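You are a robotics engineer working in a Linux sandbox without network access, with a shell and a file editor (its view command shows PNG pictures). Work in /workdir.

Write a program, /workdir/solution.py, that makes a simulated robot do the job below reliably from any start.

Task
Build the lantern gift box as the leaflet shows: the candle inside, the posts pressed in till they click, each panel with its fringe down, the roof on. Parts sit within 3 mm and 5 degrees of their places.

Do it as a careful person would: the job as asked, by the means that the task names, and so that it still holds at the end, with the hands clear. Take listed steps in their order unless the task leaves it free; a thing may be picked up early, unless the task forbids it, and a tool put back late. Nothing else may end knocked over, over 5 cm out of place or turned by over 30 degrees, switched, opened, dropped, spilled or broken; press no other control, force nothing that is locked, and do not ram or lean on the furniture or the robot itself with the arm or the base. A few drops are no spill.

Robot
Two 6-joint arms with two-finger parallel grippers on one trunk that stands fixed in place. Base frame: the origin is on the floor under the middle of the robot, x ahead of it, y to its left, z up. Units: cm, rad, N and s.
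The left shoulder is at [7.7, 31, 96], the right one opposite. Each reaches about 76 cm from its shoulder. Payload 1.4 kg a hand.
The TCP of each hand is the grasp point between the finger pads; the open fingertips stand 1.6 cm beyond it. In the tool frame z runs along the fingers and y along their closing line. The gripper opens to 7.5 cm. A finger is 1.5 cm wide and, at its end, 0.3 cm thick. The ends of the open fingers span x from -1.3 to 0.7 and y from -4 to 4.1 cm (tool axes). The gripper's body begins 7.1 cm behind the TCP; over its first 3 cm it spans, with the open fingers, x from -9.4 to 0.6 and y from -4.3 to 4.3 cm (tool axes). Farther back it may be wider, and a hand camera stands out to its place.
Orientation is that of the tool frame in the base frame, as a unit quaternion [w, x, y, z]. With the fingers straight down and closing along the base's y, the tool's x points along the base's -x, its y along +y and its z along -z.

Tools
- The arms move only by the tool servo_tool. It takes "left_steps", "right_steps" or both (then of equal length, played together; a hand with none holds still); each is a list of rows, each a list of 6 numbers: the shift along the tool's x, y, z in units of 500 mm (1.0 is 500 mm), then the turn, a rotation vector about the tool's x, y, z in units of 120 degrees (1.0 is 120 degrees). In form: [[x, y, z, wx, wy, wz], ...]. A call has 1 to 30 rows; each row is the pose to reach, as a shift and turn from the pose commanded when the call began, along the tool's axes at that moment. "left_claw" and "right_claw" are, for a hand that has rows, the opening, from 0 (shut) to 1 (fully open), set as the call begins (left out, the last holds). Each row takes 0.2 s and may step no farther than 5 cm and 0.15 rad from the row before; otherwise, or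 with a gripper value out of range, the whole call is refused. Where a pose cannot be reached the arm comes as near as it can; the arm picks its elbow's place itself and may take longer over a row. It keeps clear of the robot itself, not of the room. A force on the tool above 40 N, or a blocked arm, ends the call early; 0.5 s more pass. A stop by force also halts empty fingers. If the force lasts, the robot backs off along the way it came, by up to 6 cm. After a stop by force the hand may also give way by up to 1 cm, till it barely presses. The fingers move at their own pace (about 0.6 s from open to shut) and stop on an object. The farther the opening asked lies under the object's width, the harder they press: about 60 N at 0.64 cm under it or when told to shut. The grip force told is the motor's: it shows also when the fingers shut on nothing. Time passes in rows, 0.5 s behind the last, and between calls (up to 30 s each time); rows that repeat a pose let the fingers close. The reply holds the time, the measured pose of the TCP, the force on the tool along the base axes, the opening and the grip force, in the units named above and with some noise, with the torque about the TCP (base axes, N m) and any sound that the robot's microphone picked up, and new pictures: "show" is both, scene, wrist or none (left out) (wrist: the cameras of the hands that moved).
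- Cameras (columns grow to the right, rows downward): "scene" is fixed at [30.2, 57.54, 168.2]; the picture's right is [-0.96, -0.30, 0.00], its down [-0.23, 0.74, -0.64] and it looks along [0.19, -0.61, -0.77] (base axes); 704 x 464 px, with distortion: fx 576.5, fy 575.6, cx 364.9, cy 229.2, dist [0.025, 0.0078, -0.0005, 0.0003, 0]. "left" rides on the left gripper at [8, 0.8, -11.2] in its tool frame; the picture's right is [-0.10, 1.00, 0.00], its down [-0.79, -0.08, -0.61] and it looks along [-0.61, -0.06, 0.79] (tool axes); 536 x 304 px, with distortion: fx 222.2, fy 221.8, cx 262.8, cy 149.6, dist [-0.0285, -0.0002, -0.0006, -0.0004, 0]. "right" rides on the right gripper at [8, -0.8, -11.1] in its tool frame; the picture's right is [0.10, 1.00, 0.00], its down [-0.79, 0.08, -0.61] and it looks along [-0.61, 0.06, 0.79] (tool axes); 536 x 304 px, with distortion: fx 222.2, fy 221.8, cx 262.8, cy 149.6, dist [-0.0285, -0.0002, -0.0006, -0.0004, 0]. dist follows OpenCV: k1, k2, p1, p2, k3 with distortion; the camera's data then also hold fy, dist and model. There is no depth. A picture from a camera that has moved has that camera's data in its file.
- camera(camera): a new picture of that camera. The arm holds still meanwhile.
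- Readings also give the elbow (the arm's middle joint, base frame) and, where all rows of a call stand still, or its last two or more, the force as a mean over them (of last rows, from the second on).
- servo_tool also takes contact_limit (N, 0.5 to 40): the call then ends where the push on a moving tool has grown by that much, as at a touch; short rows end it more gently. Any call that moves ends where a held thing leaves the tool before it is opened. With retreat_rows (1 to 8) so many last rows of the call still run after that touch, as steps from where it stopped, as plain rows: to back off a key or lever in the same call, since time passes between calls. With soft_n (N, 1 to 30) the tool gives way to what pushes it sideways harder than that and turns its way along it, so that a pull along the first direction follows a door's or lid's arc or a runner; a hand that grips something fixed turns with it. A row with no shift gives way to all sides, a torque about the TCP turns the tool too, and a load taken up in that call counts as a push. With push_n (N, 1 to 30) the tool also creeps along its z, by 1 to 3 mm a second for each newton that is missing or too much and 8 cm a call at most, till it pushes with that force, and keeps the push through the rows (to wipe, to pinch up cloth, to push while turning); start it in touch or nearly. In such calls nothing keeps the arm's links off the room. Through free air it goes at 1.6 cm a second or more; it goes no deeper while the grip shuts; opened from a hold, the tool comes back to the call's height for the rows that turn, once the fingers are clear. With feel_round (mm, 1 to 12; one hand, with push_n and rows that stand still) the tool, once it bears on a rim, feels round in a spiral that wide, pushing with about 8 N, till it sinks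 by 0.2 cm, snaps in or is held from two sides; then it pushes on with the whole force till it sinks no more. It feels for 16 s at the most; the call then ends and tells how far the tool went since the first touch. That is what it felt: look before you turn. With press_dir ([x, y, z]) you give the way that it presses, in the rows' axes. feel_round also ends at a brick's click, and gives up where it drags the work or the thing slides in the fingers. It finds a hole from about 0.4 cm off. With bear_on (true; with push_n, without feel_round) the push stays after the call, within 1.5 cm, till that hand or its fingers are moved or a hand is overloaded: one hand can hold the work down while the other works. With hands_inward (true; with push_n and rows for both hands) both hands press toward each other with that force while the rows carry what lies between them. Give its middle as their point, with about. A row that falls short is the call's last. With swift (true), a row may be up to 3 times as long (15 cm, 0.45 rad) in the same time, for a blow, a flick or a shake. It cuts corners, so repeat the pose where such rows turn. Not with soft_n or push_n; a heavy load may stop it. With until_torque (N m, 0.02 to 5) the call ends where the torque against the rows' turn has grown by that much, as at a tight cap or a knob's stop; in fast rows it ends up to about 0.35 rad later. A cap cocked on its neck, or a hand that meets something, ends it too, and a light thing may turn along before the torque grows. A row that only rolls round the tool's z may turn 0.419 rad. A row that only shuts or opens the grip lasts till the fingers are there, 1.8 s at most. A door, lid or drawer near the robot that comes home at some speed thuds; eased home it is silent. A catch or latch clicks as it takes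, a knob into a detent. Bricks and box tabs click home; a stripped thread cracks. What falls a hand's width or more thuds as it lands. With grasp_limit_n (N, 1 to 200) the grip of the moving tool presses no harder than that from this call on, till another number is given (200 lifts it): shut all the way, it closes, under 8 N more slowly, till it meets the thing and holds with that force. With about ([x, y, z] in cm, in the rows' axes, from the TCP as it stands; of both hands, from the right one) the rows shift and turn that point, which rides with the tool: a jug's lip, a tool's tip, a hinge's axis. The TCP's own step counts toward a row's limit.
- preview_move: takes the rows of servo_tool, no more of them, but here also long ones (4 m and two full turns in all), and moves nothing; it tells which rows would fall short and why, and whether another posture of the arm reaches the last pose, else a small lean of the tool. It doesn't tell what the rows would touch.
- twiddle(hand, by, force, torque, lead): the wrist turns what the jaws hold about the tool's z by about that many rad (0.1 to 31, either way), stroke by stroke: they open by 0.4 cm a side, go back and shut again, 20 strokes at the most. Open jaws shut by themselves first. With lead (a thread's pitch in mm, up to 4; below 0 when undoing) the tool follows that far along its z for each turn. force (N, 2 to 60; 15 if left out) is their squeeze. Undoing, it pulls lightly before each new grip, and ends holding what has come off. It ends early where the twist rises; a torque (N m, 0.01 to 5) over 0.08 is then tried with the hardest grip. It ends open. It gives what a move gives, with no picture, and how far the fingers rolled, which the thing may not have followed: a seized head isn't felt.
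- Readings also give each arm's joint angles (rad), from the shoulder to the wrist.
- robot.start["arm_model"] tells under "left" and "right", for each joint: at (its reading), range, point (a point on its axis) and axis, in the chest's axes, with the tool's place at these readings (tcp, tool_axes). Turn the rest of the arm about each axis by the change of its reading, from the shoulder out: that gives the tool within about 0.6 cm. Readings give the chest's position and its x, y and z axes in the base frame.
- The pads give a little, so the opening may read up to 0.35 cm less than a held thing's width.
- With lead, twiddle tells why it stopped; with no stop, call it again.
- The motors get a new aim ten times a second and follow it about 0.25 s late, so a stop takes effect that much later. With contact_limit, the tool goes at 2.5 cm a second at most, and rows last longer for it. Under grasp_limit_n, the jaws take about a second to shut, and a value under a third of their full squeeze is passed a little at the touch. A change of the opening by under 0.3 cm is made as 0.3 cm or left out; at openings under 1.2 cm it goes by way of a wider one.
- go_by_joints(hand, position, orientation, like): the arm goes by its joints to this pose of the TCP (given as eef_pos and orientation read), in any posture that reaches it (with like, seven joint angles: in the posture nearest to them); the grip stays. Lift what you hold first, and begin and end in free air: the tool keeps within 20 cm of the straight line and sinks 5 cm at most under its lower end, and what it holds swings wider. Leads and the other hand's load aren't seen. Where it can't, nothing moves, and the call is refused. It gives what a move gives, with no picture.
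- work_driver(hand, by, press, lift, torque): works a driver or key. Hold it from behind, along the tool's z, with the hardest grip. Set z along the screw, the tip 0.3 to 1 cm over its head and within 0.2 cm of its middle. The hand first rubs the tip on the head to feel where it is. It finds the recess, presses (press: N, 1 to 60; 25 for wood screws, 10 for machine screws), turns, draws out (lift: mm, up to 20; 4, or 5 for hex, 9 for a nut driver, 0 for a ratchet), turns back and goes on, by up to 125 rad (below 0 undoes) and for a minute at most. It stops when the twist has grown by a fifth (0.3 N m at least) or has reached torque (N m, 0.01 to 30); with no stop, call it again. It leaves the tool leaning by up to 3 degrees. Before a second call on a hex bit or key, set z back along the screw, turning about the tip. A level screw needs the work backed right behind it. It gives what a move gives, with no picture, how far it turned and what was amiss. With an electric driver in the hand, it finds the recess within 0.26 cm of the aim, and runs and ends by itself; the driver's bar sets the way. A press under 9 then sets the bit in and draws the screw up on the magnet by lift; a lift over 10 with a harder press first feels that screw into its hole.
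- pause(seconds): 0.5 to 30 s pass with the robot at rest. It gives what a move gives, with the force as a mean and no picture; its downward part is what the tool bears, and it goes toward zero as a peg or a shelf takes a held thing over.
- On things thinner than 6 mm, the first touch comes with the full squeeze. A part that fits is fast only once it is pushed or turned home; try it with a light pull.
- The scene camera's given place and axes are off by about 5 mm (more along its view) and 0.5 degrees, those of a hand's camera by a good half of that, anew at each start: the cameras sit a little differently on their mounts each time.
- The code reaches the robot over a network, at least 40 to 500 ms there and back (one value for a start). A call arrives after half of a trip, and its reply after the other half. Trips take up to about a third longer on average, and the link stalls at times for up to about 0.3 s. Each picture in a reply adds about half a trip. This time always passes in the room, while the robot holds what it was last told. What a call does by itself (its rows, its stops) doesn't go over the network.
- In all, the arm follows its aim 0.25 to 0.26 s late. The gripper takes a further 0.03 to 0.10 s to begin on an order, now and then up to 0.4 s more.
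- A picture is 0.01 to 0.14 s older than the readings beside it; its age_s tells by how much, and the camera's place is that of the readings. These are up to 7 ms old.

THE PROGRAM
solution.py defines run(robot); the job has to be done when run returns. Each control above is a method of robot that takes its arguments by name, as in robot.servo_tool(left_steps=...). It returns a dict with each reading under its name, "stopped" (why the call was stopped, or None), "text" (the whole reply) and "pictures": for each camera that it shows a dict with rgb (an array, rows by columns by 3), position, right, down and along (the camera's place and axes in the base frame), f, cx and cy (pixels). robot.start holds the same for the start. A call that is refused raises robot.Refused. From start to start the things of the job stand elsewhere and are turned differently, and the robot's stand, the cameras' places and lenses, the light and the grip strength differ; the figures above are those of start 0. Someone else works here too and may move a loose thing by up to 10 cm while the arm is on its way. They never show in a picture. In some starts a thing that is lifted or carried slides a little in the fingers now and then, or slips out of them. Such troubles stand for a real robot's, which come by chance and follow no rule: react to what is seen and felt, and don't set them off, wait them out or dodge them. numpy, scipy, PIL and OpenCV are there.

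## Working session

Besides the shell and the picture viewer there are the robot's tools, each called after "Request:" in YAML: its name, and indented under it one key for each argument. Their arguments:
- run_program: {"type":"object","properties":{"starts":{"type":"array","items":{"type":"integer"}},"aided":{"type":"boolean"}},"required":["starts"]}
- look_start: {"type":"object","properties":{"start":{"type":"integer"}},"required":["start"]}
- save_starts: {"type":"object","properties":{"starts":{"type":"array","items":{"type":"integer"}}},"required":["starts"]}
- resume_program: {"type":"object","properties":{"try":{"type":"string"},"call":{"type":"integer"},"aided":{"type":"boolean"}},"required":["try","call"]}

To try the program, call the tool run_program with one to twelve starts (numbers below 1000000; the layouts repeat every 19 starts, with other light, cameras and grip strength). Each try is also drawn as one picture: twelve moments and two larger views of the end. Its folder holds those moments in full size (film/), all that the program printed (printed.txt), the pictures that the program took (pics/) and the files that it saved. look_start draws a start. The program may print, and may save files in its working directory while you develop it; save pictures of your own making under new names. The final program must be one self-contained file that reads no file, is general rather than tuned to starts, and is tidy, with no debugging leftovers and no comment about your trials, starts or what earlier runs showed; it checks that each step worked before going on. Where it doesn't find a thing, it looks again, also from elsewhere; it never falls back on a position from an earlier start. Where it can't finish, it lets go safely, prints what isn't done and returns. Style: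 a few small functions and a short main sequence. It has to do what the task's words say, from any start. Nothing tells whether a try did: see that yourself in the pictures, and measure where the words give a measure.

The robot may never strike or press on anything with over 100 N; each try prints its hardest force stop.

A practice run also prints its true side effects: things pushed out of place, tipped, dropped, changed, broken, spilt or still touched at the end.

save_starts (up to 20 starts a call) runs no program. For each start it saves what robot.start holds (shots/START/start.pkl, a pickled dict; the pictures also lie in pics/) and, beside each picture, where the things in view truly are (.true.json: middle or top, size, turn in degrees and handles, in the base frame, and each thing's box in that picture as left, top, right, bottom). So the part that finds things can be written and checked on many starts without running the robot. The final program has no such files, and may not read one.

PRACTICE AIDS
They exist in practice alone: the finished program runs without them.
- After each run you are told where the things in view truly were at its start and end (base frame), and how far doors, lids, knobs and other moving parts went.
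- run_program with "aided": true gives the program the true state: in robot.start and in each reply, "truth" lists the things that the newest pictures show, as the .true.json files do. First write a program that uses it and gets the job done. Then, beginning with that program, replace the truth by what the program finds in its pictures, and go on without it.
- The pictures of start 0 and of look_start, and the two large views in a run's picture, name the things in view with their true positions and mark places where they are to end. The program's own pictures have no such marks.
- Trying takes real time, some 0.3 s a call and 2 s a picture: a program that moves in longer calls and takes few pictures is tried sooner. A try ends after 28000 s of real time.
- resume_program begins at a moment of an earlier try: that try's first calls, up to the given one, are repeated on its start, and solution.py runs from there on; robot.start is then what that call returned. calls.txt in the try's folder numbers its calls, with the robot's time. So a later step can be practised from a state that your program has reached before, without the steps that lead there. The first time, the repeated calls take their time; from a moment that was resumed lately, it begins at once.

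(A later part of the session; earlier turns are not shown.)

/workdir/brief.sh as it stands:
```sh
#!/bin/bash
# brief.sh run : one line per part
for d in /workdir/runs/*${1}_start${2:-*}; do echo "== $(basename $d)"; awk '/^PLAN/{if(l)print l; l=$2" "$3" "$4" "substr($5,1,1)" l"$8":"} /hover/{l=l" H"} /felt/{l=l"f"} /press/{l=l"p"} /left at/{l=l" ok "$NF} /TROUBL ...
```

```bash
cd /workdir && ls && ./brief.sh 018 && wc -l src/*.py dbg.py
```

```text
a.py
ba.py
brief.sh
crop.py
dbg.py
dev.py
dry.py
e.py
e_full.py
explib.py
fr.py
ka.py
kin.py
lg.py
mk.sh
pics
raw.py
reach.py
replay.py
rp.py
runs
sheet.py
shots
show.sh
solution.py
src
src_015
src_old
start0
t1.py
t2.py
t3.py
t4.py
t5.py
t6.py
t7.py
t8.py
t9.py
tab.py
tx.py
v
vis0.py
== 018_start59
16 t44 base r l10:|34 t76 candle l l10: H ok 0.89|60 t131 post r l15: Hf ok 0.98|85 t190 post r l15: Hf ok 0.96|105 t237 post r l15: Hf ok 0.97|128 t284 post r l15: Hfpp ok 1.00|SHIFT rack [-10   0   0]|169 t376 panel l l10: H ok 0.97|193 t423 panel l l15: H H H H H H H ok 1.00|263 t557 panel l l30: H ok 1.00|298 t626 panel l l20: H H ok 0.89|330 t686 roof r l15: H ok 0.80|calls 359 clock None cpu 59.08|
== 018_start62
17 t44 base l l25:|37 t85 candle l l40:|57 t124 candle l l10: H ok 0.83|81 t166 post l l15: Hpp ok 0.99|103 t203 post l l15: Hf Hfpp ok 0.99|135 t273 post l l15: Hpp ok 0.99|160 t316 post l l15: Hf ok 0.97|182 t354 panel l l10: H ok 0.94|207 t401 panel l l10: H ok 0.91|231 t445 panel l l15: H ok 1.00|258 t494 panel l l15: H ok 0.83|281 t537 roof r l10: H ok 0.94|calls 313 clock None cpu 46.70|
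== 018_start64
16 t44 base r l10:|34 t75 candle l l20: H H ok 0.90|67 t141 post r l20: Hf ok 0.96|94 t206 post r l20: Hf ok 0.97|114 t249 post r l30: Hf ok 1.00|140 t302 post r l35: Hfpp ok 1.00|163 t358 panel l l10: H ok 0.97|187 t410 panel l l10: H ok 0.94|213 t458 panel l l10: H H H ok 0.94|247 t518 panel l l10: H ok 0.94|270 t561 roof r l10: H ok 0.93|calls 297 clock None cpu 48.61|
== 018_start66
16 t38 base l l50:|37 t83 candle r l20: H H H H ok 0.81|77 t151 post r l15: Hp ok 0.97|98 t184 post r l15: Hf ok 0.97|120 t226 post r l15: Hf ok 0.97|143 t270 post r l20: Hf ok 0.98|164 t306 panel l l20: H ok 0.81|190 t360 panel l l10: H ok 0.91|210 t394 panel l l10: H ok 0.88|234 t435 panel l l20: H ok 1.00|256 t474 roof r l20: H ok 0.93|calls 283 clock None cpu 47.33|
== 018_start69
16 t45 base r l10:|34 t81 candle l l35:|53 t129 candle l l10: H ok 0.78|73 t171 post r l15: Hf ok 0.96|96 t237 post r l20: Hf ok 0.98|118 t289 post r l20: Hf ok 0.96|139 t342 post r l30: Hf ok 1.00|161 t392 panel l l10: H H H ok 1.00|198 t477 panel l l25: H H ok 0.93|231 t547 panel l l25: H ok 0.79|251 t590 panel l l10: H ok 1.00|271 t632 roof r l50:|293 t685 roof r l10: H ok 0.91|calls 318 clock None cpu 55.24|
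== 018_start70
16 t47 base l l10:|36 t91 candle l l20: H ok 0.75|SHIFT stand [-14  -6   0]|77 t192 post r l20: Hf ok 0.97|100 t244 post r l25: Hf ok 0.97|124 t299 post r l30: Hppp ok 0.99|160 t378 post r l40: Hfpp ok 0.98|186 t441 panel l l10: H ok 0.93|210 t501 panel l l10: H ok 0.94|235 t558 panel l l20: H H ok 1.00|269 t635 panel l l20: H ok 1.00|295 t695 roof r l10: H ok 0.92|calls 324 clock None cpu 44.76|
== 018_start72
16 t42 base l l10:|36 t82 candle l l10: H ok 0.90|59 t123 post r l20: Hf ok 0.96|88 t192 post r l20: Hf ok 0.99|114 t244 post r l30: Hf ok 1.00|134 t279 post r l35: Hfpp ok 1.00|160 t329 panel l l10: H ok 0.91|184 t382 panel l l10: H H ok 0.83|212 t433 panel l l15: H ok 0.91|238 t481 panel l l15: H ok 0.70|262 t526 roof r l10: H ok 0.88|calls 289 clock None cpu 45.08|
== 018_start75
16 t39 base r l50:|35 t76 candle r l10: H H ok 0.85|69 t131 post r l15: Hf ok 0.97|92 t174 post r l15: Hf ok 0.99|113 t216 post r l15: Hf ok 0.96|137 t261 post r l15: Hf ok 0.97|SHIFT rack [-2 10  0]|177 t346 panel l l10:|TROUBLE the rack has moved|185 t359 panel l l10: H ok 0.92|209 t401 panel l l20: H ok 0.93|231 t442 panel l l30: H ok 1.00|256 t487 panel l l10:|TROUBLE the fingers missed the panel|267 t504 panel l l10:|TROUBLE the fingers missed the panel|278 t520 panel l l10:|TROUBLE the fingers missed the panel|calls 293 clock None cpu 53.47|
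  135 src/1_geometry.py
   65 src/2_filter.py
  224 src/3_vision.py
  203 src/4_arm.py
  165 src/5_bench.py
  312 src/6_job.py
   75 dbg.py
 1179 total
```

```bash
cd /workdir && cat src/1_geometry.py src/2_filter.py src/3_vision.py
```

```text
"""Builds the lantern gift box: candle, four posts, four panels, roof.

One Kalman filter holds the places of all things and the errors of both arms and all cameras.
It is fed with the edges of known shapes in the pictures. Units: cm, rad, N.
"""
from collections import namedtuple
from contextlib import suppress
from itertools import product

import cv2
import numpy as np
from numpy.linalg import inv, norm
from scipy.spatial import ConvexHull
from scipy.spatial.transform import Rotation

X, Y, Z = np.eye(3)
QUARTER = np.pi / 2
TABLE = 74.0


class Trouble(Exception):
    """A step did not work."""


# ---------------------------------------------------------------- frames

def pose(shift=(0, 0, 0), turn=(0, 0, 0)):
    T = np.eye(4)
    T[:3, :3] = cv2.Rodrigues(np.array(turn, float))[0]
    T[:3, 3] = shift
    return T


def twist(T):
    return np.r_[T[:3, 3], Rotation.from_matrix(T[:3, :3]).as_rotvec()]


def moved(T, points):
    return points @ T[:3, :3].T + T[:3, 3]


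def adjoint(T):
    R = T[:3, :3]
    return np.block([[R, np.cross(T[:3, 3], R.T).T], [0 * R, R]])


def yaw(T):
    return np.arctan2(T[1, 0], T[0, 0])


def raised(T, height):
    return pose(height * Z) @ T


def turns(count, whole=2 * np.pi):
    return [pose(turn=whole * k / count * Z) for k in range(count)]


def grid(xs, ys):
    return np.array([(x, y, 0) for x in xs for y in ys])


# ---------------------------------------------------------------- shapes

BLUE, RED, MAROON, DARK, WOOD, GOLD, CREAM, BROWN, WAX, IVORY, HAND = range(11)
TINT = np.array([[.50, .62, .76], [.62, .11, .15], [.26, .04, .07], [.09, .06, .07], [.66, .56, .42],
                 [.62, .48, .17], [.53, .45, .33], [.31, .20, .12], [.68, .67, .62], [.72, .66, .53], [0, 0, 0]])
LATITUDE = np.array([.08, .6, .6, .5, .14, .4, .2, .2, .1, .2, 1])
CORNERS = np.array([(1, 1), (-1, 1), (-1, -1), (1, -1)])


class Solid:
    """The convex body between two rings of corners, with points along its edges."""

    def __init__(self, lower, upper, top, side=None):
        self.corners = np.vstack([lower, upper])
        self.planes = np.unique(ConvexHull(self.corners).equations.round(6), axis=0)
        self.colours = np.where(self.planes[:, 2] > .5, top, top if side is None else side)
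        starts = np.vstack([lower, upper, lower])
        spans = np.vstack([np.roll(lower, 1, 0), np.roll(upper, 1, 0), upper]) - starts
        self.outline = np.array([[*(start + span * (i + 1) / (n + 1)), *span / norm(span)]
                                 for start, span in zip(starts, spans)
                                 for n in [int(norm(span) / .33) + (.25 < norm(span) < .33) * 2] for i in range(n)])


def ring(wide, deep, z, at=(0, 0)):
    return np.c_[CORNERS * (wide, deep) / 2 + at, [z] * 4]


def circle(radius, z):
    angles = np.arange(16) * np.pi / 8
    return np.c_[radius * np.cos(angles), radius * np.sin(angles), [z] * 16]


def box(wide, deep, low, high, *colours, at=(0, 0)):
    return Solid(ring(wide, deep, low, at), ring(wide, deep, high, at), *colours)


def taper(low_width, low, high_width, high, colour):
    return Solid(ring(low_width, low_width, low), ring(high_width, high_width, high), colour)


def turned(colour, *profile):
    """A round body with these pairs of radius and height."""
    return [Solid(circle(*lower), circle(*upper), colour) for lower, upper in zip(profile, profile[1:])]


DECK, FLOOR, SOCKET, POST, TENON, PANEL, RIM = 2.4, 1.6, 4.6, 10.0, 1.4, 9.7, .8
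WALLS = [((4.1, 12.56), (s * 4.23, 0)) for s in (1, -1)] + [((12.56, 4.1), (0, s * 4.23)) for s in (1, -1)]
SLOPES = [((7, .96), (5, 1.5)), ((5, 1.5), (3, 2.45)), ((3, 2.45), (1.3, 3.95))]
SHAPES = {
    'base': [box(13.58, 13.58, .32, .98, DARK), box(4.4, 4.4, .98, FLOOR, GOLD),
             *[box(*size, .98, DECK, RED, MAROON, at=at) for size, at in WALLS],
             *[box(1.22, 1.22, 2.3, DECK + .005, DARK, at=at) for at in CORNERS * SOCKET]],
    'stand': [box(10, 10, 0, 2.2, WOOD)],
    'rack': [box(10, 13.9, 0, 2.4, BROWN)],
    'candle': turned(WAX, (1.66, 0), (2.05, .4), (2.05, 3.7)) + turned(GOLD, (.3, 3.4), (.5, 4.3), (.1, 5.6)),
    'post': [box(1.8, 1.8, 0, POST - .15, DARK), box(1.07, 1.07, .15 - TENON, 0, WOOD)],
    'panel': [box(8.1, .3, 0, PANEL, IVORY, CREAM)],
    'roof': [box(12.4, 12.4, 0, RIM, DARK), box(14, 14, RIM, .96, RED),
             *[taper(2 * a, low, 2 * b, high, RED) for (a, low), (b, high) in SLOPES],
             *[Solid(*[ring(.22, .22, z + .07, corner * (a - .1)) for a, z in slope], GOLD)
               for corner, slope in product(CORNERS, SLOPES)],
             *turned(GOLD, (.9, 4.2), (.6, 4.95), (1.05, 5), (1.05, 6.5), (.4, 7))],
}
PERIOD = {'base': QUARTER, 'stand': QUARTER, 'rack': np.pi, 'candle': .3, 'post': QUARTER, 'panel': np.pi, 'roof': QUARTER}

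Way = namedtuple('Way', 'grip headings lean symmetry opening width squeeze approach tolerance sinks entered presses', defaults=[()])
WAYS = {
    'base': Way(FLOOR, 4, .17, 4, 6, 4.1, 200, 2.4, .4, 0, 0),
    'candle': Way(3.1, 12, .17, 12, 6.5, 4, 25, 5, .25, DECK - FLOOR, .3),
    'post': Way(4.8, 4, .26, 4, 3.8, 1.72, 200, 7.7, .25, TENON, .3, (12, 20, 28, 36)),
    'panel': Way(PANEL - 1.5, 2, .17, 2, 2, .21, 200, 4, .2, POST, .8),
    'roof': Way(5.8, 12, .17, 4, 4.5, 2.05, 200, 4, .2, RIM, .3),
}


# ---------------------------------------------------------------- the filter and what it tracks

class Filter:
    """The errors of all frames, with their covariance."""

    def __init__(self):
        self.x, self.P = np.zeros(0), np.zeros((0, 0))

    def add(self, spread):
        first = len(self.x)
        self.x, self.P = np.pad(self.x, (0, len(spread))), np.pad(self.P, (0, len(spread)))
        self.P[first:, first:] = np.diag(np.square(spread))
        return slice(first, len(self.x))

    def fade(self, slot, keep, spread):
        self.x[slot] *= keep
        self.P[slot] *= keep
        self.P[:, slot] *= keep
        self.P[slot, slot] += (1 - keep ** 2) * np.diag(np.square(spread))


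class Thing:
    """A frame that stands in the room or rides on another one."""

    def __init__(self, state, kind, parent=None, local=None, spread=(0,) * 6):
        self.state, self.kind, self.parent, self.local = state, kind, parent, local
        self.slot = state.add(spread)
        self.solids = SHAPES.get(kind, [])
        self.outline = np.vstack([np.zeros((0, 6))] + [solid.outline for solid in self.solids])
        self.foot = np.array([corner for solid in self.solids[:1] for corner in solid.corners[:len(solid.corners) // 2]])
        self.match = self.seen = None
        self.lost = local is None

    def pose(self):
        error = self.state.x[self.slot]
        T = self.local @ pose(error[:3], error[3:])
        return self.parent.pose() @ T if self.parent else T

    def jacobian(self):
        J = self.parent.jacobian() if self.parent else np.zeros((6, len(self.state.x)))
        J[:, self.slot] = adjoint(self.pose())
        return J

    def put(self, parent, local, spread):
        self.parent, self.local, self.lost = parent, local, False
        self.state.fade(self.slot, 0, spread)

    def loosen(self, spread, about=None):
        """Admits that the thing may have moved, along its own axes or those of the given frame."""
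        A = np.eye(6) if about is None else adjoint(inv(self.pose()) @ about)
        self.state.P[self.slot, self.slot] += A * np.square(spread) @ A.T

    def root(self):
        return self.parent.root() if isinstance(self.parent, Thing) else self


def flat(shift, turn):
    """The spread of something that stays on its support."""
    return (shift, shift, 0, 0, 0, turn)


def free(shift, turn):
    return (shift,) * 3 + (turn,) * 3


# ---------------------------------------------------------------- seeing

class View:
    """One picture, white-balanced on the table, and what hides things in it."""

    def __init__(self, picture, camera, blinds):
        self.camera, self.blinds = camera, blinds
        self.focal = np.array([picture['f'], picture.get('fy', picture['f'])])
        self.centre = np.array([picture['cx'], picture['cy']])
        self.lens = np.array(picture.get('dist', np.zeros(5)), float)
        image = picture['rgb'].astype(np.float32) / 255
        r, g, b = cv2.split(cv2.blur(image, (5, 5)))
        table = (b > 1.15 * r) & (b < 2.2 * r) & (g > r) & (b > g) & (b > .25)
        if table.mean() > .02:
            image *= TINT[BLUE] / np.median(image[table], 0)
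        self.tones, self.linear, self.soft = tones(image), image ** 2.2, cv2.GaussianBlur(image, (0, 0), 1.2)
        self.image = image  #D
        self.size = np.array(image.shape[1::-1])

    def project(self, points):
        local = moved(inv(self.camera.pose()), points)
        x = local[..., :2] / np.maximum(local[..., 2:], .1)
        r2 = np.minimum((x * x).sum(-1, keepdims=True), 4)
        k1, k2, p1, p2 = self.lens[:4]
        x = x * (1 + k1 * r2 + k2 * r2 * r2 + 2 * (p1 * x[..., 1:] + p2 * x[..., :1])) + r2 * [p2, p1]
        return x * self.focal + self.centre

    def rays(self, pixels):
        x = cv2.undistortPoints(((pixels - self.centre) / self.focal).reshape(-1, 1, 2), np.eye(3), self.lens)
        rays = np.c_[x[:, 0], np.ones(len(x))] @ self.camera.pose()[:3, :3].T
        return rays / norm(rays, axis=1, keepdims=True)

    def shows(self, pixels):
        return ((pixels > 4) & (pixels < self.size - 5)).all(-1)

    def likeness(self, pixels, colours):
        """From 0 to 1: how like these colours the picture is at these pixels."""
        ratio = np.log((sample(self.soft, pixels) + .06) / (TINT[colours] + .06))
        hue = np.square(np.diff(ratio)).sum(-1) / LATITUDE[colours] ** 2
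        return np.exp(-(hue + (ratio.mean(-1) / .6) ** 2) / 2)

    def bare(self, things):
        """The share of these things at which the picture shows the bare table."""
        pixels = self.project(np.vstack([moved(thing.pose(), .75 * solid.outline[:, :3] + .25 * solid.corners.mean(0))
                                         for thing in things for solid in thing.solids]))
        pixels = pixels[self.shows(pixels)]
        return (self.likeness(pixels, BLUE) > .4).mean() if len(pixels) else 0


def tones(colours):
    """Colours on a scale on which shade counts for less than hue."""
    logs = np.log(colours + .3)
    return logs - .4 * logs.mean(-1, keepdims=True)


def sample(image, pixels):
    grid = pixels.reshape(len(pixels), -1, 2).astype(np.float32)
    colours = cv2.remap(image, grid, None, cv2.INTER_LINEAR, borderMode=cv2.BORDER_REPLICATE)
    return colours.reshape(pixels.shape[:-1] + image.shape[2:])


def cast(eye, rays, bodies):
    """Distance and colour of what each ray meets first."""
    depth, colour = np.full(len(rays), 1e3), np.full(len(rays), BLUE)
    for solids, T in bodies:
        origin, local = moved(inv(T), eye), rays @ T[:3, :3]
        for solid in solids:
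            middle = solid.corners.mean(0)
            beside = norm(middle - origin) ** 2 - (local @ (middle - origin)) ** 2
            near = np.flatnonzero(beside < np.square(solid.corners - middle).sum(1).max())
            slope = solid.planes[:, :3] @ local[near].T + 1e-12
            reach = -(solid.planes @ np.r_[origin, 1])[:, None] / slope
            entries = np.where(slope < 0, reach, -1e3)
            entry, leave = entries.max(0), np.where(slope > 0, reach, 1e3).min(0)
            hit = (entry > 0) & (entry < leave) & (entry < depth[near])
            depth[near[hit]], colour[near[hit]] = entry[hit], solid.colours[entries.argmax(0)[hit]]
    return depth, colour


class Edges:
    """The points of a thing's outline that should show a change of colour in a view."""

    def __init__(self, view, thing, bodies):
        self.view, self.thing = view, thing
        T, eye = thing.pose(), view.camera.pose()[:3, 3]
        points = moved(T, thing.outline[:, :3])
        pixels = view.project(points)
        along = view.project(points + .01 * thing.outline[:, 3:] @ T[:3, :3].T) - pixels
        normal = along[:, ::-1] * (1, -1) / (norm(along, axis=1, keepdims=True) + 1e-12)
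        index = np.flatnonzero(view.shows(pixels))
        sides, self.sure = np.zeros((0, 4), int), np.zeros(0, bool)
        if len(index):
            rays = view.rays(pixels[index, None] + normal[index, None] * np.c_[[-1.8, -.15, .15, 1.8]])
            depth, sides = (a.reshape(-1, 4) for a in cast(eye, rays, bodies))
            flip = depth[:, 2] < depth[:, 1]
            sides[flip], normal[index[flip]] = sides[flip, ::-1], -normal[index[flip]]
            inner, front, behind, outer = sides.T
            good = ((inner == front) & (behind == outer) & (front != behind) & (front != HAND)
                    & ((behind != HAND) | (front == IVORY)) & (depth[:, 1:3].min(1) > norm(points[index] - eye, axis=1) - .4))
            ground = eye + rays[::4] * (eye[2] - TABLE) / np.maximum(-rays[::4, 2:], 1e-3)
            self.sure = ((behind != BLUE) | ((ground[:, 0] < 76) & (abs(ground[:, 1]) < 62)))[good]
            index, sides = index[good], sides[good]
        step = tones(TINT[sides[:, 2]]) - tones(TINT[sides[:, 1]])
        self.index, self.normal, self.colour = index, normal[index], sides[:, 1]
        self.step = step / norm(step, axis=1, keepdims=True)

    def locate(self):
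        """The points' pixels, and how these move with the errors in the filter."""
        points = moved(self.thing.pose(), self.thing.outline[self.index, :3])
        pixels, *nudged = self.view.project(points + np.vstack([0 * X, X, Y, Z])[:, None] * 1e-3)
        slope = np.stack([(other - pixels) * 1e3 for other in nudged], 2)
        by_twist = np.concatenate([slope, np.cross(points[:, None], slope)], 2)
        return pixels, by_twist @ (self.thing.jacobian() - self.view.camera.jacobian())

    def measure(self, pixels, reach):
        """How far off the nearest fitting edge in the picture lies, and how clear it is."""
        def profile(image, offsets):
            line = pixels[:, None] + self.normal[:, None] * offsets[..., None]
            return sum(sample(image, line + k * self.normal[:, None, ::-1] * (1, -1)) for k in (-1, 0, 1)) / 3

        offsets = np.arange(-reach - 1.5, reach + 1.6, .5)
        colours = profile(self.view.tones, offsets)
        change = colours[:, 4:] - colours[:, :-4]
        rise = np.maximum((change * self.step[:, None]).sum(2), 0) ** 2 / (norm(change, axis=2) + 1e-6)
        like = self.view.likeness(pixels[:, None] + self.normal[:, None] * offsets[:, None], self.colour[:, None])
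        rise = np.maximum(rise, .25 * (like[:, :-4] - like[:, 4:]))
        peaks = rise[:, 1:-1] * (rise[:, 1:-1] >= rise[:, :-2]) * (rise[:, 1:-1] > rise[:, 2:])
        best = (np.sqrt(peaks) * np.exp(-(offsets[3:-3] / reach) ** 2)).argmax(1)
        off, clear = offsets[3:-3][best], np.clip((peaks[np.arange(len(best)), best] - .035) / .09, 0, 1)
        offsets = np.arange(-3.5, 3.6, .5)
        around = offsets - np.c_[[-.5, 0, .5]]
        for _ in range(2):
            change = around * np.exp(-around ** 2 / 1.3) @ profile(self.view.linear, off[:, None] + offsets)
            left, middle, right = (change * change[:, 1:2]).sum(2).T
            off = off + np.clip((right - left) / 4 / np.maximum(2 * middle - left - right, 1e-9), -.6, .6)
        return off, clear


def best_guess(state, edges):
    """Tries many errors that the filter allows and returns the one that lays the edges best."""
    pixels, J = (np.concatenate(parts) for parts in zip(*[e.locate() for e in edges]))
    normal, step = np.vstack([e.normal for e in edges]), np.vstack([e.step for e in edges])
    some = np.linspace(0, len(pixels) - 1, 160).astype(int)
    pixels, J, normal, step = pixels[some], J[some], normal[some], step[some]
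    across = np.einsum('ni,nik->nk', normal, J)
    variance, modes = np.linalg.eigh(across @ state.P @ across.T)
    wide = variance > len(some)
    if not wide.any():
        return 0
    basis = state.P @ across.T @ modes[:, wide] / np.sqrt(variance[wide])
    size = np.sqrt(variance[wide] / len(some))
    random, soft = np.random.default_rng(0), tones(edges[0].view.soft)
    tries = random.normal(size=(int(min(3000, 100 * size.prod())), len(size))) * 1.4
    for _ in range(3):
        at = pixels + (J @ basis @ tries.T).transpose(2, 0, 1)
        rise = ((sample(soft, at + 1.5 * normal) - sample(soft, at - 1.5 * normal)) * step).sum(2)
        best = tries[np.argsort(.002 * np.square(tries).sum(1) - rise.clip(-.1, .15).mean(1))[:10]]
        tries = np.vstack([best, best.repeat(25, 0) + random.normal(size=(250, len(size))) * 1.5 / size])
    return basis @ best[0]


def fit(view, group, things):
    """Moves the filter so that the group's edges lie on the picture's. Returns which of their points do."""
    state = group[0].state
    start = state.x.copy()

    def visible():
        bodies = view.blinds + [(thing.solids, thing.pose()) for thing in things]
        return [e for e in (Edges(view, thing, bodies) for thing in group) if len(e.index)]

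    edges = visible()
    if sum(len(e.index) for e in edges) < 15:
        return []
    state.x += best_guess(state, edges)
    for reach in (4, 3, 2, 2):
        edges = visible() or edges if reach > 2 else edges
        weight, pull, hits = np.zeros_like(state.P), 0, []
        for e in edges:
            pixels, J = e.locate()
            off, clear = e.measure(pixels, reach)
            J = np.einsum('ni,nik->nk', e.normal, J)
            weighted = J.T * clear / (1 + (off / (.25 * reach)) ** 2)
            weight, pull = weight + weighted @ J, pull + weighted @ off
            hits.append(((abs(off) < 1) & (clear > .3))[e.sure])
        after = np.linalg.solve(np.eye(len(start)) + state.P @ weight, state.P)
        state.x = start + after @ (pull + weight @ (state.x - start))
    state.P = (after + after.T) / 2
    for e, hit in zip(edges, hits):
        e.thing.match = hit.mean() if len(hit) >= 10 else None
    hits = np.concatenate(hits)
    return hits


def agreement(view, bodies, T, shifts):
    """How well the picture's colours agree with these bodies standing on the table at T, for each shift."""
    corners = np.vstack([moved(local, solid.corners) for solids, local in bodies for solid in solids])
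    cloud = np.random.default_rng(0).uniform(corners.min(0) - (2, 2, 0), corners.max(0) + (2, 2, 0), (400, 3))
    eye = view.camera.pose()[:3, 3]
    rays = moved(T, cloud) - eye
    rays /= norm(rays, axis=1, keepdims=True)
    depth, colours = cast(eye, rays, [(solids, T @ local) for solids, local in bodies])
    depth = np.minimum(depth, (eye[2] - TABLE) / np.maximum(-rays[:, 2], .01))
    pixels = view.project(eye + rays * depth[:, None] + shifts[:, None])
    like = np.where(view.shows(pixels), view.likeness(pixels, colours), .2)
    weights = (colours != BLUE) / np.sqrt(np.bincount(colours)[colours])
    return like @ weights / (weights.sum() + 1e-9) * (.5 + like[:, colours == BLUE].mean(1) / 2)


def search(view, bodies, cells, period, taken):
    """The poses on the table, away from the taken places, at which these bodies look most like the picture."""
    def best(places, angles, steps):
        shifts, found = grid(steps, steps), []
        for place in places:
            poses = [pose(place) @ turn for turn in turns(angles, period)]
            vacant = (norm((place + shifts)[:, None] - np.reshape(taken, (-1, 3)), axis=2) > 7).all(1)
            scores = np.array([agreement(view, bodies, T, shifts) for T in poses]) * vacant
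            k, shift = np.unravel_index(scores.argmax(), scores.shape)
            found.append((scores.max(), pose(shifts[shift]) @ poses[k]))
        return sorted(found, key=lambda hit: -hit[0])

    coarse = best(cells[view.shows(view.project(cells))], 2, np.arange(-6, 6, 1.5))
    return best([T[:3, 3] for _, T in coarse[:4]], int(period / .2), np.arange(-2.1, 2.2, .7))
```

```bash
cd /workdir && cat src/4_arm.py src/5_bench.py
```

```text
# ---------------------------------------------------------------- arms

LINKS = [(0, 0, 0), (2, 0, 0), (0, 0, 26.4), (-6, 0, 24.5), (0, 0, 7.4), (0, 0, 0)]
AXES = np.array([Z, Y, Y, Y, -X, Z])
TCP, HAND_MIDDLE, HAND_EYE = pose((4.4, 0, 16.63)), (-4.4, 0, -12), (8, 0, -11.2)
LOWEST, HIGHEST = np.array([-2.4, -1.4, .4, -1.53, -1.53, -2.05]), np.array([2.4, 2.05, 3.05, 1.53, 1.53, 2.05])
STIFFNESS = np.array([80, 80, 80, 10, 10, 10]) * 100
WOBBLE = free(.1, .003)
RUN_UP = np.array([.02, -.02, -.02, .04, -.03, .03])
ROW_UNITS = np.repeat([50, 2 * np.pi / 3], 3)


def frames(q):
    """The frames of the six joints and of the tool, from the arm's foot."""
    chain = [np.eye(4)]
    for link, axis, angle in zip(LINKS, AXES, q):
        chain.append(chain[-1] @ pose(link, axis * angle))
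    return np.array(chain[1:] + [chain[-1] @ TCP])


def angles(T):
    wrist = (T @ inv(TCP))[:3, 3]
    swing = np.arctan2(wrist[1], wrist[0])
    R = pose(turn=-swing * Z)[:3, :3] @ T[:3, :3]
    side, pitch = np.arcsin(R[1, 2].clip(-1, 1)), np.arctan2(R[0, 2], -R[2, 2])
    out = norm(wrist[:2]) - LINKS[1][0] - LINKS[4][2] * np.sin(pitch)
    up = wrist[2] + LINKS[4][2] * np.cos(pitch)
    upper, fore = norm(LINKS[2]), norm(LINKS[3])
    bend = np.arccos(np.clip((out ** 2 + up ** 2 - upper ** 2 - fore ** 2) / (2 * upper * fore), -1, 1))
    shoulder = np.arctan2(out, up) - np.arctan2(fore * np.sin(bend), upper + fore * np.cos(bend))
    elbow = bend + np.arctan2(-LINKS[3][0], LINKS[3][2])
    return np.array([swing, shoulder, elbow, np.pi - pitch - shoulder - elbow, side, np.arctan2(R[1, 0], R[1, 1])])


def levers(q, point):
    """How a point of the tool frame moves with each joint."""
    chain = frames(q)
    axes = np.einsum('nij,nj->ni', chain[:6, :3, :3], AXES)
    return np.cross(axes, moved(chain[6], np.array(point)) - chain[:6, :3, 3])


def leeway(q):
    """How far the joints are from their ends, or the hand's camera from the trunk."""
    ahead, _, up = moved(frames(q)[6], np.array(HAND_EYE))
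    return min((q - LOWEST).min(), (HIGHEST - q).min(), max(ahead - 13.5, up + 9) / 25)


def pressing(q, point, force):
    """The aim at which the springy joints press a point of the tool frame down with this force."""
    return q - force * levers(q, point)[:, 2] / STIFFNESS


def between(a, b, step):
    """Motor angles from a to b, so close that the tool goes at most a step from one to the next."""
    change = twist(inv(frames(a)[6]) @ frames(b)[6])
    if norm(change[:3]) < step and norm(change[3:]) < .035 * step + .01 and abs(b - a).max() < .2:
        return [b]
    return between(a, (a + b) / 2, step) + between((a + b) / 2, b, step)


def pointing(heading, lean):
    """The tool with its fingers down, leaning so that they point toward the heading."""
    return pose(turn=heading * Z) @ pose(turn=(np.pi - lean) * Y)


def camera_pose(picture):
    T = pose(picture['position'])
    T[:3, :3] = Rotation.from_matrix(np.c_[picture['right'], picture['down'], picture['along']]).as_matrix()
    return T


def hand_solids(opening, margin):
    """Fingers, body, wrist and camera in the tool frame."""
    def finger(side, z, far, thick):
        middle = ((.7 + far) / 2, side * (opening + thick) / 2)
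        return ring(.7 - far + 2 * margin, thick + 2 * margin, z, middle)

    fingers = [Solid(finger(side, -7.1, -7, 2.2), finger(side, 1.6 + margin, -.75, .3), HAND) for side in (1, -1)]
    return fingers + [box(10 + 2 * margin, max(10, opening + 5), -10, margin - 7.1, HAND, at=(-4.4, 0)),
                      box(8, 8, -26, -10, HAND, at=(-4.4, 0))]


class Arm:
    """An arm whose true pose follows from its motor angles and the errors in the filter."""

    def __init__(self, robot, state, side):
        self.robot, self.state, self.side = robot, state, side
        self.foot = pose(np.add(robot.start['chest position'], (6, 30 if side == 'left' else -30, 0)))
        self.slot = state.add((.03,) * 3 + (.06,) * 3 + (3e-4,) * 6 + free(1, .01) + WOBBLE)
        self.q = np.zeros(6)
        self.read(robot.start)
        self.command, self.lag, self.load, self.snapped = self.q, np.zeros(6), None, False
        mount = inv(self.foot @ frames(self.q)[6]) @ camera_pose(robot.start['pictures'][side])
        self.camera = Thing(state, 'camera', self, mount, free(.25, .005))

    def read(self, reply):
        w, *vector = reply[self.side + '_orientation']
        q = angles(inv(self.foot) @ pose(reply[self.side + '_eef_pos'], Rotation.from_quat([*vector, w]).as_rotvec()))
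        self.state.fade(slice(self.slot.stop - 6, self.slot.stop), np.exp(-norm(q - self.q) / .7), WOBBLE)
        self.q, self.opening = q, reply[self.side + '_width']

    def errors(self, q):
        """What the joints, the foot and the tool are off by near these motor angles."""
        offset, flex, foot, tool = self.state.x[self.slot].reshape(4, 6)
        return offset + flex * levers(q, HAND_MIDDLE)[:, 2], self.foot @ pose(foot[:3], foot[3:]), pose(tool[:3], tool[3:])

    def pose(self, q=None):
        q = self.q if q is None else q
        joints, foot, tool = self.errors(q)
        return foot @ frames(q + joints)[6] @ tool

    def plumb(self):
        """The tool's frame, turned about the fingers' closing line till it stands upright."""
        T = self.pose()
        return T @ pose(turn=np.arctan(T[2, 0] / T[2, 2]) * Y)

    def solve(self, T):
        joints, foot, tool = self.errors(angles(inv(self.foot) @ T))
        return angles(inv(foot) @ T @ inv(tool)) - joints

    def jacobian(self):
        offset, flex, foot, tool = np.arange(self.slot.start, self.slot.stop).reshape(4, 6)
        joints, base, _ = self.errors(self.q)
        J = np.zeros((6, len(self.state.x)))
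        J[:, offset] = np.transpose([adjoint(T)[:, 3:] @ axis for T, axis in zip(base @ frames(self.q + joints), AXES)])
        J[:, flex] = J[:, offset] * levers(self.q, HAND_MIDDLE)[:, 2]
        J[:, foot], J[:, tool] = adjoint(base), adjoint(self.pose())
        return J

    def call(self, rows, **options):
        """Sends rows to the robot. Returns why it stopped early, if it did."""
        reply = self.robot.servo_tool(**{self.side + '_steps': rows}, **options)
        self.read(reply)
        self.reply = reply
        self.snapped |= 'snap' in reply.get('heard', '')
        stopped = reply['stopped'] or ('out of reach' if 'reach' in reply['text'] else None)
        if stopped:
            self.command = self.q if 'measured' in stopped else self.q + self.lag
        if self.load and self.opening < .4 * WAYS[self.load.kind].width and not options.get(self.side + '_claw'):
            raise Trouble(f'the {self.load.kind} slipped out')
        return stopped

    def follow(self, path, step=3.5, **options):
        """Moves through these motor angles. Returns why it stopped early, if it did."""
        commands = [self.command]
        for q in path:
            commands += between(commands[-1], np.clip(q + self.lag, LOWEST, HIGHEST), step)
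        for first in range(1, len(commands), 30):
            part, back = commands[first:first + 30], inv(frames(self.command)[6])
            self.command = part[-1]
            stopped = self.call([(twist(back @ frames(q)[6]) / ROW_UNITS).tolist() for q in part], **options)
            if stopped:
                return stopped
        return None

    def aim(self):
        return self.pose(self.command - self.lag)

    def line(self, T, step=1.5, **options):
        start = self.aim()
        change = twist(inv(start) @ T)
        count = int(norm(change[:3]) / 1.2) + 1
        path = [self.solve(start @ pose(*(change * (i + 1) / count).reshape(2, 3))) for i in range(count)]
        return self.follow(path, step, **options)

    def held(self):
        return inv(self.pose()) @ self.load.pose() if self.load else np.eye(4)

    def miss(self, T):
        """How far the foot of the load, or the empty grip, is from where it would be with the tool at T."""
        points = moved(self.held(), self.load.foot) if self.load else np.array([4 * Y, -4 * Y])
        return norm((moved(T, points) - moved(self.pose(), points)) * (1, 1, .4), axis=1).max()

    def arrive(self, q):
        """Comes to rest with every joint arriving from the same side, so that friction always acts alike."""
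        stopped = 'out of reach' if leeway(q) < 0 else self.follow([q + RUN_UP * share for share in (1, 1, .6, .3, .1, 0, 0)])
        if stopped:
            raise Trouble(stopped)

    def settle(self, T, within):
        q = self.solve(T)
        for gain in (1, .7, .5):
            self.arrive(q)
            self.lag = np.clip(self.lag + gain * np.clip(q - self.q, -.02, .02), -.06, .06)
            if self.miss(T) < within:
                break

    def grip(self, opening, force=200):
        self.call([[0] * 6], **{self.side + '_claw': opening / 7.5}, grasp_limit_n=force)

    def press(self, force):
        self.follow([pressing(self.q, self.held()[:3, 3], share * force) for share in (.5, 1, 1, 1, .5, 0)])

    def feel(self):
        """Feels round for the hole under the load. Failing that, it lifts off and learns anew where it aims."""
        stopped = self.call([[0] * 6] * 3, push_n=10, feel_round=12, press_dir=(-self.pose()[2, :3]).tolist())
        if not stopped:
            self.command = self.q + self.lag
            self.line(raised(self.pose(), 4))
            self.arrive(self.command - self.lag)
            self.command = self.q + self.lag


# ---------------------------------------------------------------- the workbench: looking and moving about

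UPRIGHT = free(.04, .006)
SLIDE = np.array([.2, .04, .8, .01, .08, .02])
HAND_CAMERA = box(6, 5, -15, -9, HAND, at=(8.5, 0))
CELLS = grid(np.arange(30, 72, 11), np.arange(-50, 56, 11)) + TABLE * Z
LOOKOUTS = [(30, 30, -.3), (32, 16, -.9), (36, 12, .1), (30, 38, .3), (22, 24, -.2), (38, 28, -.6), (24, 8, -.6)]
Fit = namedtuple('Fit', 'score share local x P')


class Bench:
    """Both arms and all things on the table."""

    def __init__(self, robot):
        self.robot, self.state = robot, Filter()
        self.arms = [Arm(robot, self.state, side) for side in ('left', 'right')]
        self.camera = Thing(self.state, 'camera', None, camera_pose(robot.start['pictures']['scene']), free(.5, .009))
        self.base, self.stand, self.rack, self.roof, self.candle = self.loose = [
            Thing(self.state, kind) for kind in ('base', 'stand', 'rack', 'roof', 'candle')]
        self.posts = [Thing(self.state, 'post', self.stand, pose((x, y, 2.2)), UPRIGHT) for x, y in CORNERS * 2.8]
        self.panels = [Thing(self.state, 'panel', self.rack, pose((0, y, .8)), UPRIGHT) for y in (-5.55, -1.85, 1.85, 5.55)]
        self.all, self.busy = self.loose + self.posts + self.panels, list(self.arms)

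    def things(self):
        return [thing for thing in self.all if not thing.root().lost]

    def group(self, root):
        return [thing for thing in self.all if thing.root() is root]

    def trial(self, view, root, spread, T=None, handicap=0):
        """What a fit would give if the thing had moved so much, or stood at T."""
        x, P, local, lost = self.state.x.copy(), self.state.P.copy(), root.local, root.lost
        if T is None:
            root.loosen(spread, root.parent and root.parent.plumb())
        else:
            root.put(None, T, spread)
        hits = fit(view, self.group(root), self.things())
        share = np.mean(hits) if len(hits) >= 15 else None
        result = Fit(share - handicap * (1 + 80 / len(hits)) if share else 0, share, root.local, self.state.x, self.state.P)
        self.state.x, self.state.P, root.local, root.lost = x, P, local, lost
        return result

    def elsewhere(self, view, root):
        """Trials at the free places where the picture looks like the thing."""
        bodies = [(thing.solids, np.eye(4) if thing is root else thing.local) for thing in self.group(root)]
        taken = [thing.pose()[:3, 3] for thing in self.things() if thing.parent is None and thing is not root]
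        cells = CELLS if root.local is None else CELLS[norm(CELLS - root.pose()[:3, 3], axis=1) < 25]
        return [self.trial(view, root, flat(1, .1), T, handicap=.16)
                for score, T in search(view, bodies, cells, PERIOD[root.kind], taken) if score > .3]

    def follow(self, view, root):
        """Fits a thing and all that rides on it to the view, first as if it had kept still."""
        trials, bare = [], 1
        if not root.lost:
            spread = SLIDE if root.parent else np.array(flat(.6, .06))
            trials, bare = [self.trial(view, root, .03 * spread)], view.bare(self.group(root))
            if trials[0].share is None:
                return
            if trials[0].share < (.88 if root.parent else .75):
                trials.append(self.trial(view, root, spread, handicap=.05))
        if not root.parent and bare > .12 and all(trial.score < .6 for trial in trials):
            trials += self.elsewhere(view, root)
        if root.parent: say('    trials', np.array([t.share for t in trials]))  #D
        best = max(trials, key=lambda trial: trial.score, default=None)
        if best and best.score > .4:
            root.lost, (_, root.seen, root.local, self.state.x, self.state.P) = False, best
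        elif not root.parent and bare > .5:
            root.lost = True

    def look(self, arm=None):
        """Takes a picture and corrects all that it shows."""
        if arm:
            arm.call([[0] * 6], show='wrist')
        picture = arm.reply['pictures'][arm.side] if arm else self.robot.camera(camera='scene')['pictures']['scene']
        blinds = [(hand_solids(each.opening, .4), each.pose()) for each in self.arms]
        view = View(picture, arm.camera if arm else self.camera, blinds)
        for root in sorted((thing for thing in self.all if thing.root() is thing), key=lambda thing: thing.lost):
            root.seen = None
            self.follow(view, root)
        return view

    def survey(self, arm, lookouts):
        side = np.sign(arm.foot[1, 3])
        for x, y, heading in lookouts:
            self.travel(arm, pose((x, side * y, 98)) @ pointing(side * heading, .35))
            self.look(arm)

    def locate(self, thing):
        """Looks for a lost thing from everywhere."""
        if thing.lost:
            self.rest()
            self.look()
        for arm, lookout in product(self.arms, LOOKOUTS):
            if thing.lost:
                self.survey(arm, [lookout])
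        if thing.lost:
            raise Trouble(f'the {thing.kind} is nowhere to be seen')

    def room(self, points, ignore=()):
        """How far these points are from all things on the table."""
        gaps = [9]
        for thing in self.things():
            if thing not in ignore and thing.root().parent is None:
                local = moved(inv(thing.pose()), points)
                local = local[norm(local, axis=1) < 16]
                gaps += [(local @ s.planes[:, :3].T + s.planes[:, 3]).max(1).min() for s in thing.solids if len(local)]
        return min(gaps)

    def travel(self, arm, goal):
        """Goes up, across and down to the goal, no higher than it takes to clear everything."""
        self.rest(but=arm)
        start, points, routes = arm.aim(), hand_points(arm.opening), []
        if arm.load:
            points = np.vstack([points, moved(arm.held(), arm.load.outline[::2, :3])])
        for level in max(start[2, 3], goal[2, 3]) + np.arange(0, 22, 2):
            up, down = climb(arm, start, level), climb(arm, goal, level)[::-1]
            sweep = [moved(arm.pose(q), points) for q in [up[-1]] + between(up[-1], down[0], 3)]
            gap = min(min(self.room(at), at[:, 2].min() - TABLE + 1) for at in sweep)
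            routes.append((gap, up[2::2] + [up[-1], down[0]] + down[1:]))
            if gap > 2:
                break
        self.busy = list({*self.busy, arm})
        stopped = arm.follow(max(routes, key=lambda route: route[0])[1])
        if stopped:
            raise Trouble(stopped)

    def rest(self, but=None):
        """Parks the arms at the sides."""
        busy, self.busy = [arm for arm in self.arms if arm in self.busy], []
        for arm in busy:
            if arm is not but:
                outward = pose(turn=.95 * np.sign(arm.foot[1, 3]) * Z)
                self.travel(arm, arm.foot @ outward @ pose((27, 0, 4)) @ pointing(0, .35))
                self.busy = []

    def align(self, arm, goal, within):
        """Settles at a goal that depends on what is seen, till what is seen agrees."""
        for _ in range(4):
            arm.settle(goal(), within)
            self.look(arm)
            if arm.miss(goal()) < within:
                break


def climb(arm, T, level):
    """Motor angles that take the tool straight up to a level, leaning where it would else not reach."""
    path, foot = [arm.solve(T)], arm.held()[:3, 3]
    while T[2, 3] < level - .5:
        T = raised(T, 1.5)
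        for _ in range(12):
            if leeway(arm.solve(T)) > .04:
                break
            pivot = pose(moved(T, foot))
            outward = np.cross(pivot[:3, 3] - arm.foot[:3, 3], Z)
            T = pivot @ pose(turn=.04 * outward / norm(outward)) @ inv(pivot) @ T
        else:
            break
        path.append(arm.solve(T))
    return path


def hand_points(opening):
    return np.vstack([solid.outline[::4, :3] for solid in hand_solids(opening, 0) + [HAND_CAMERA]])
```

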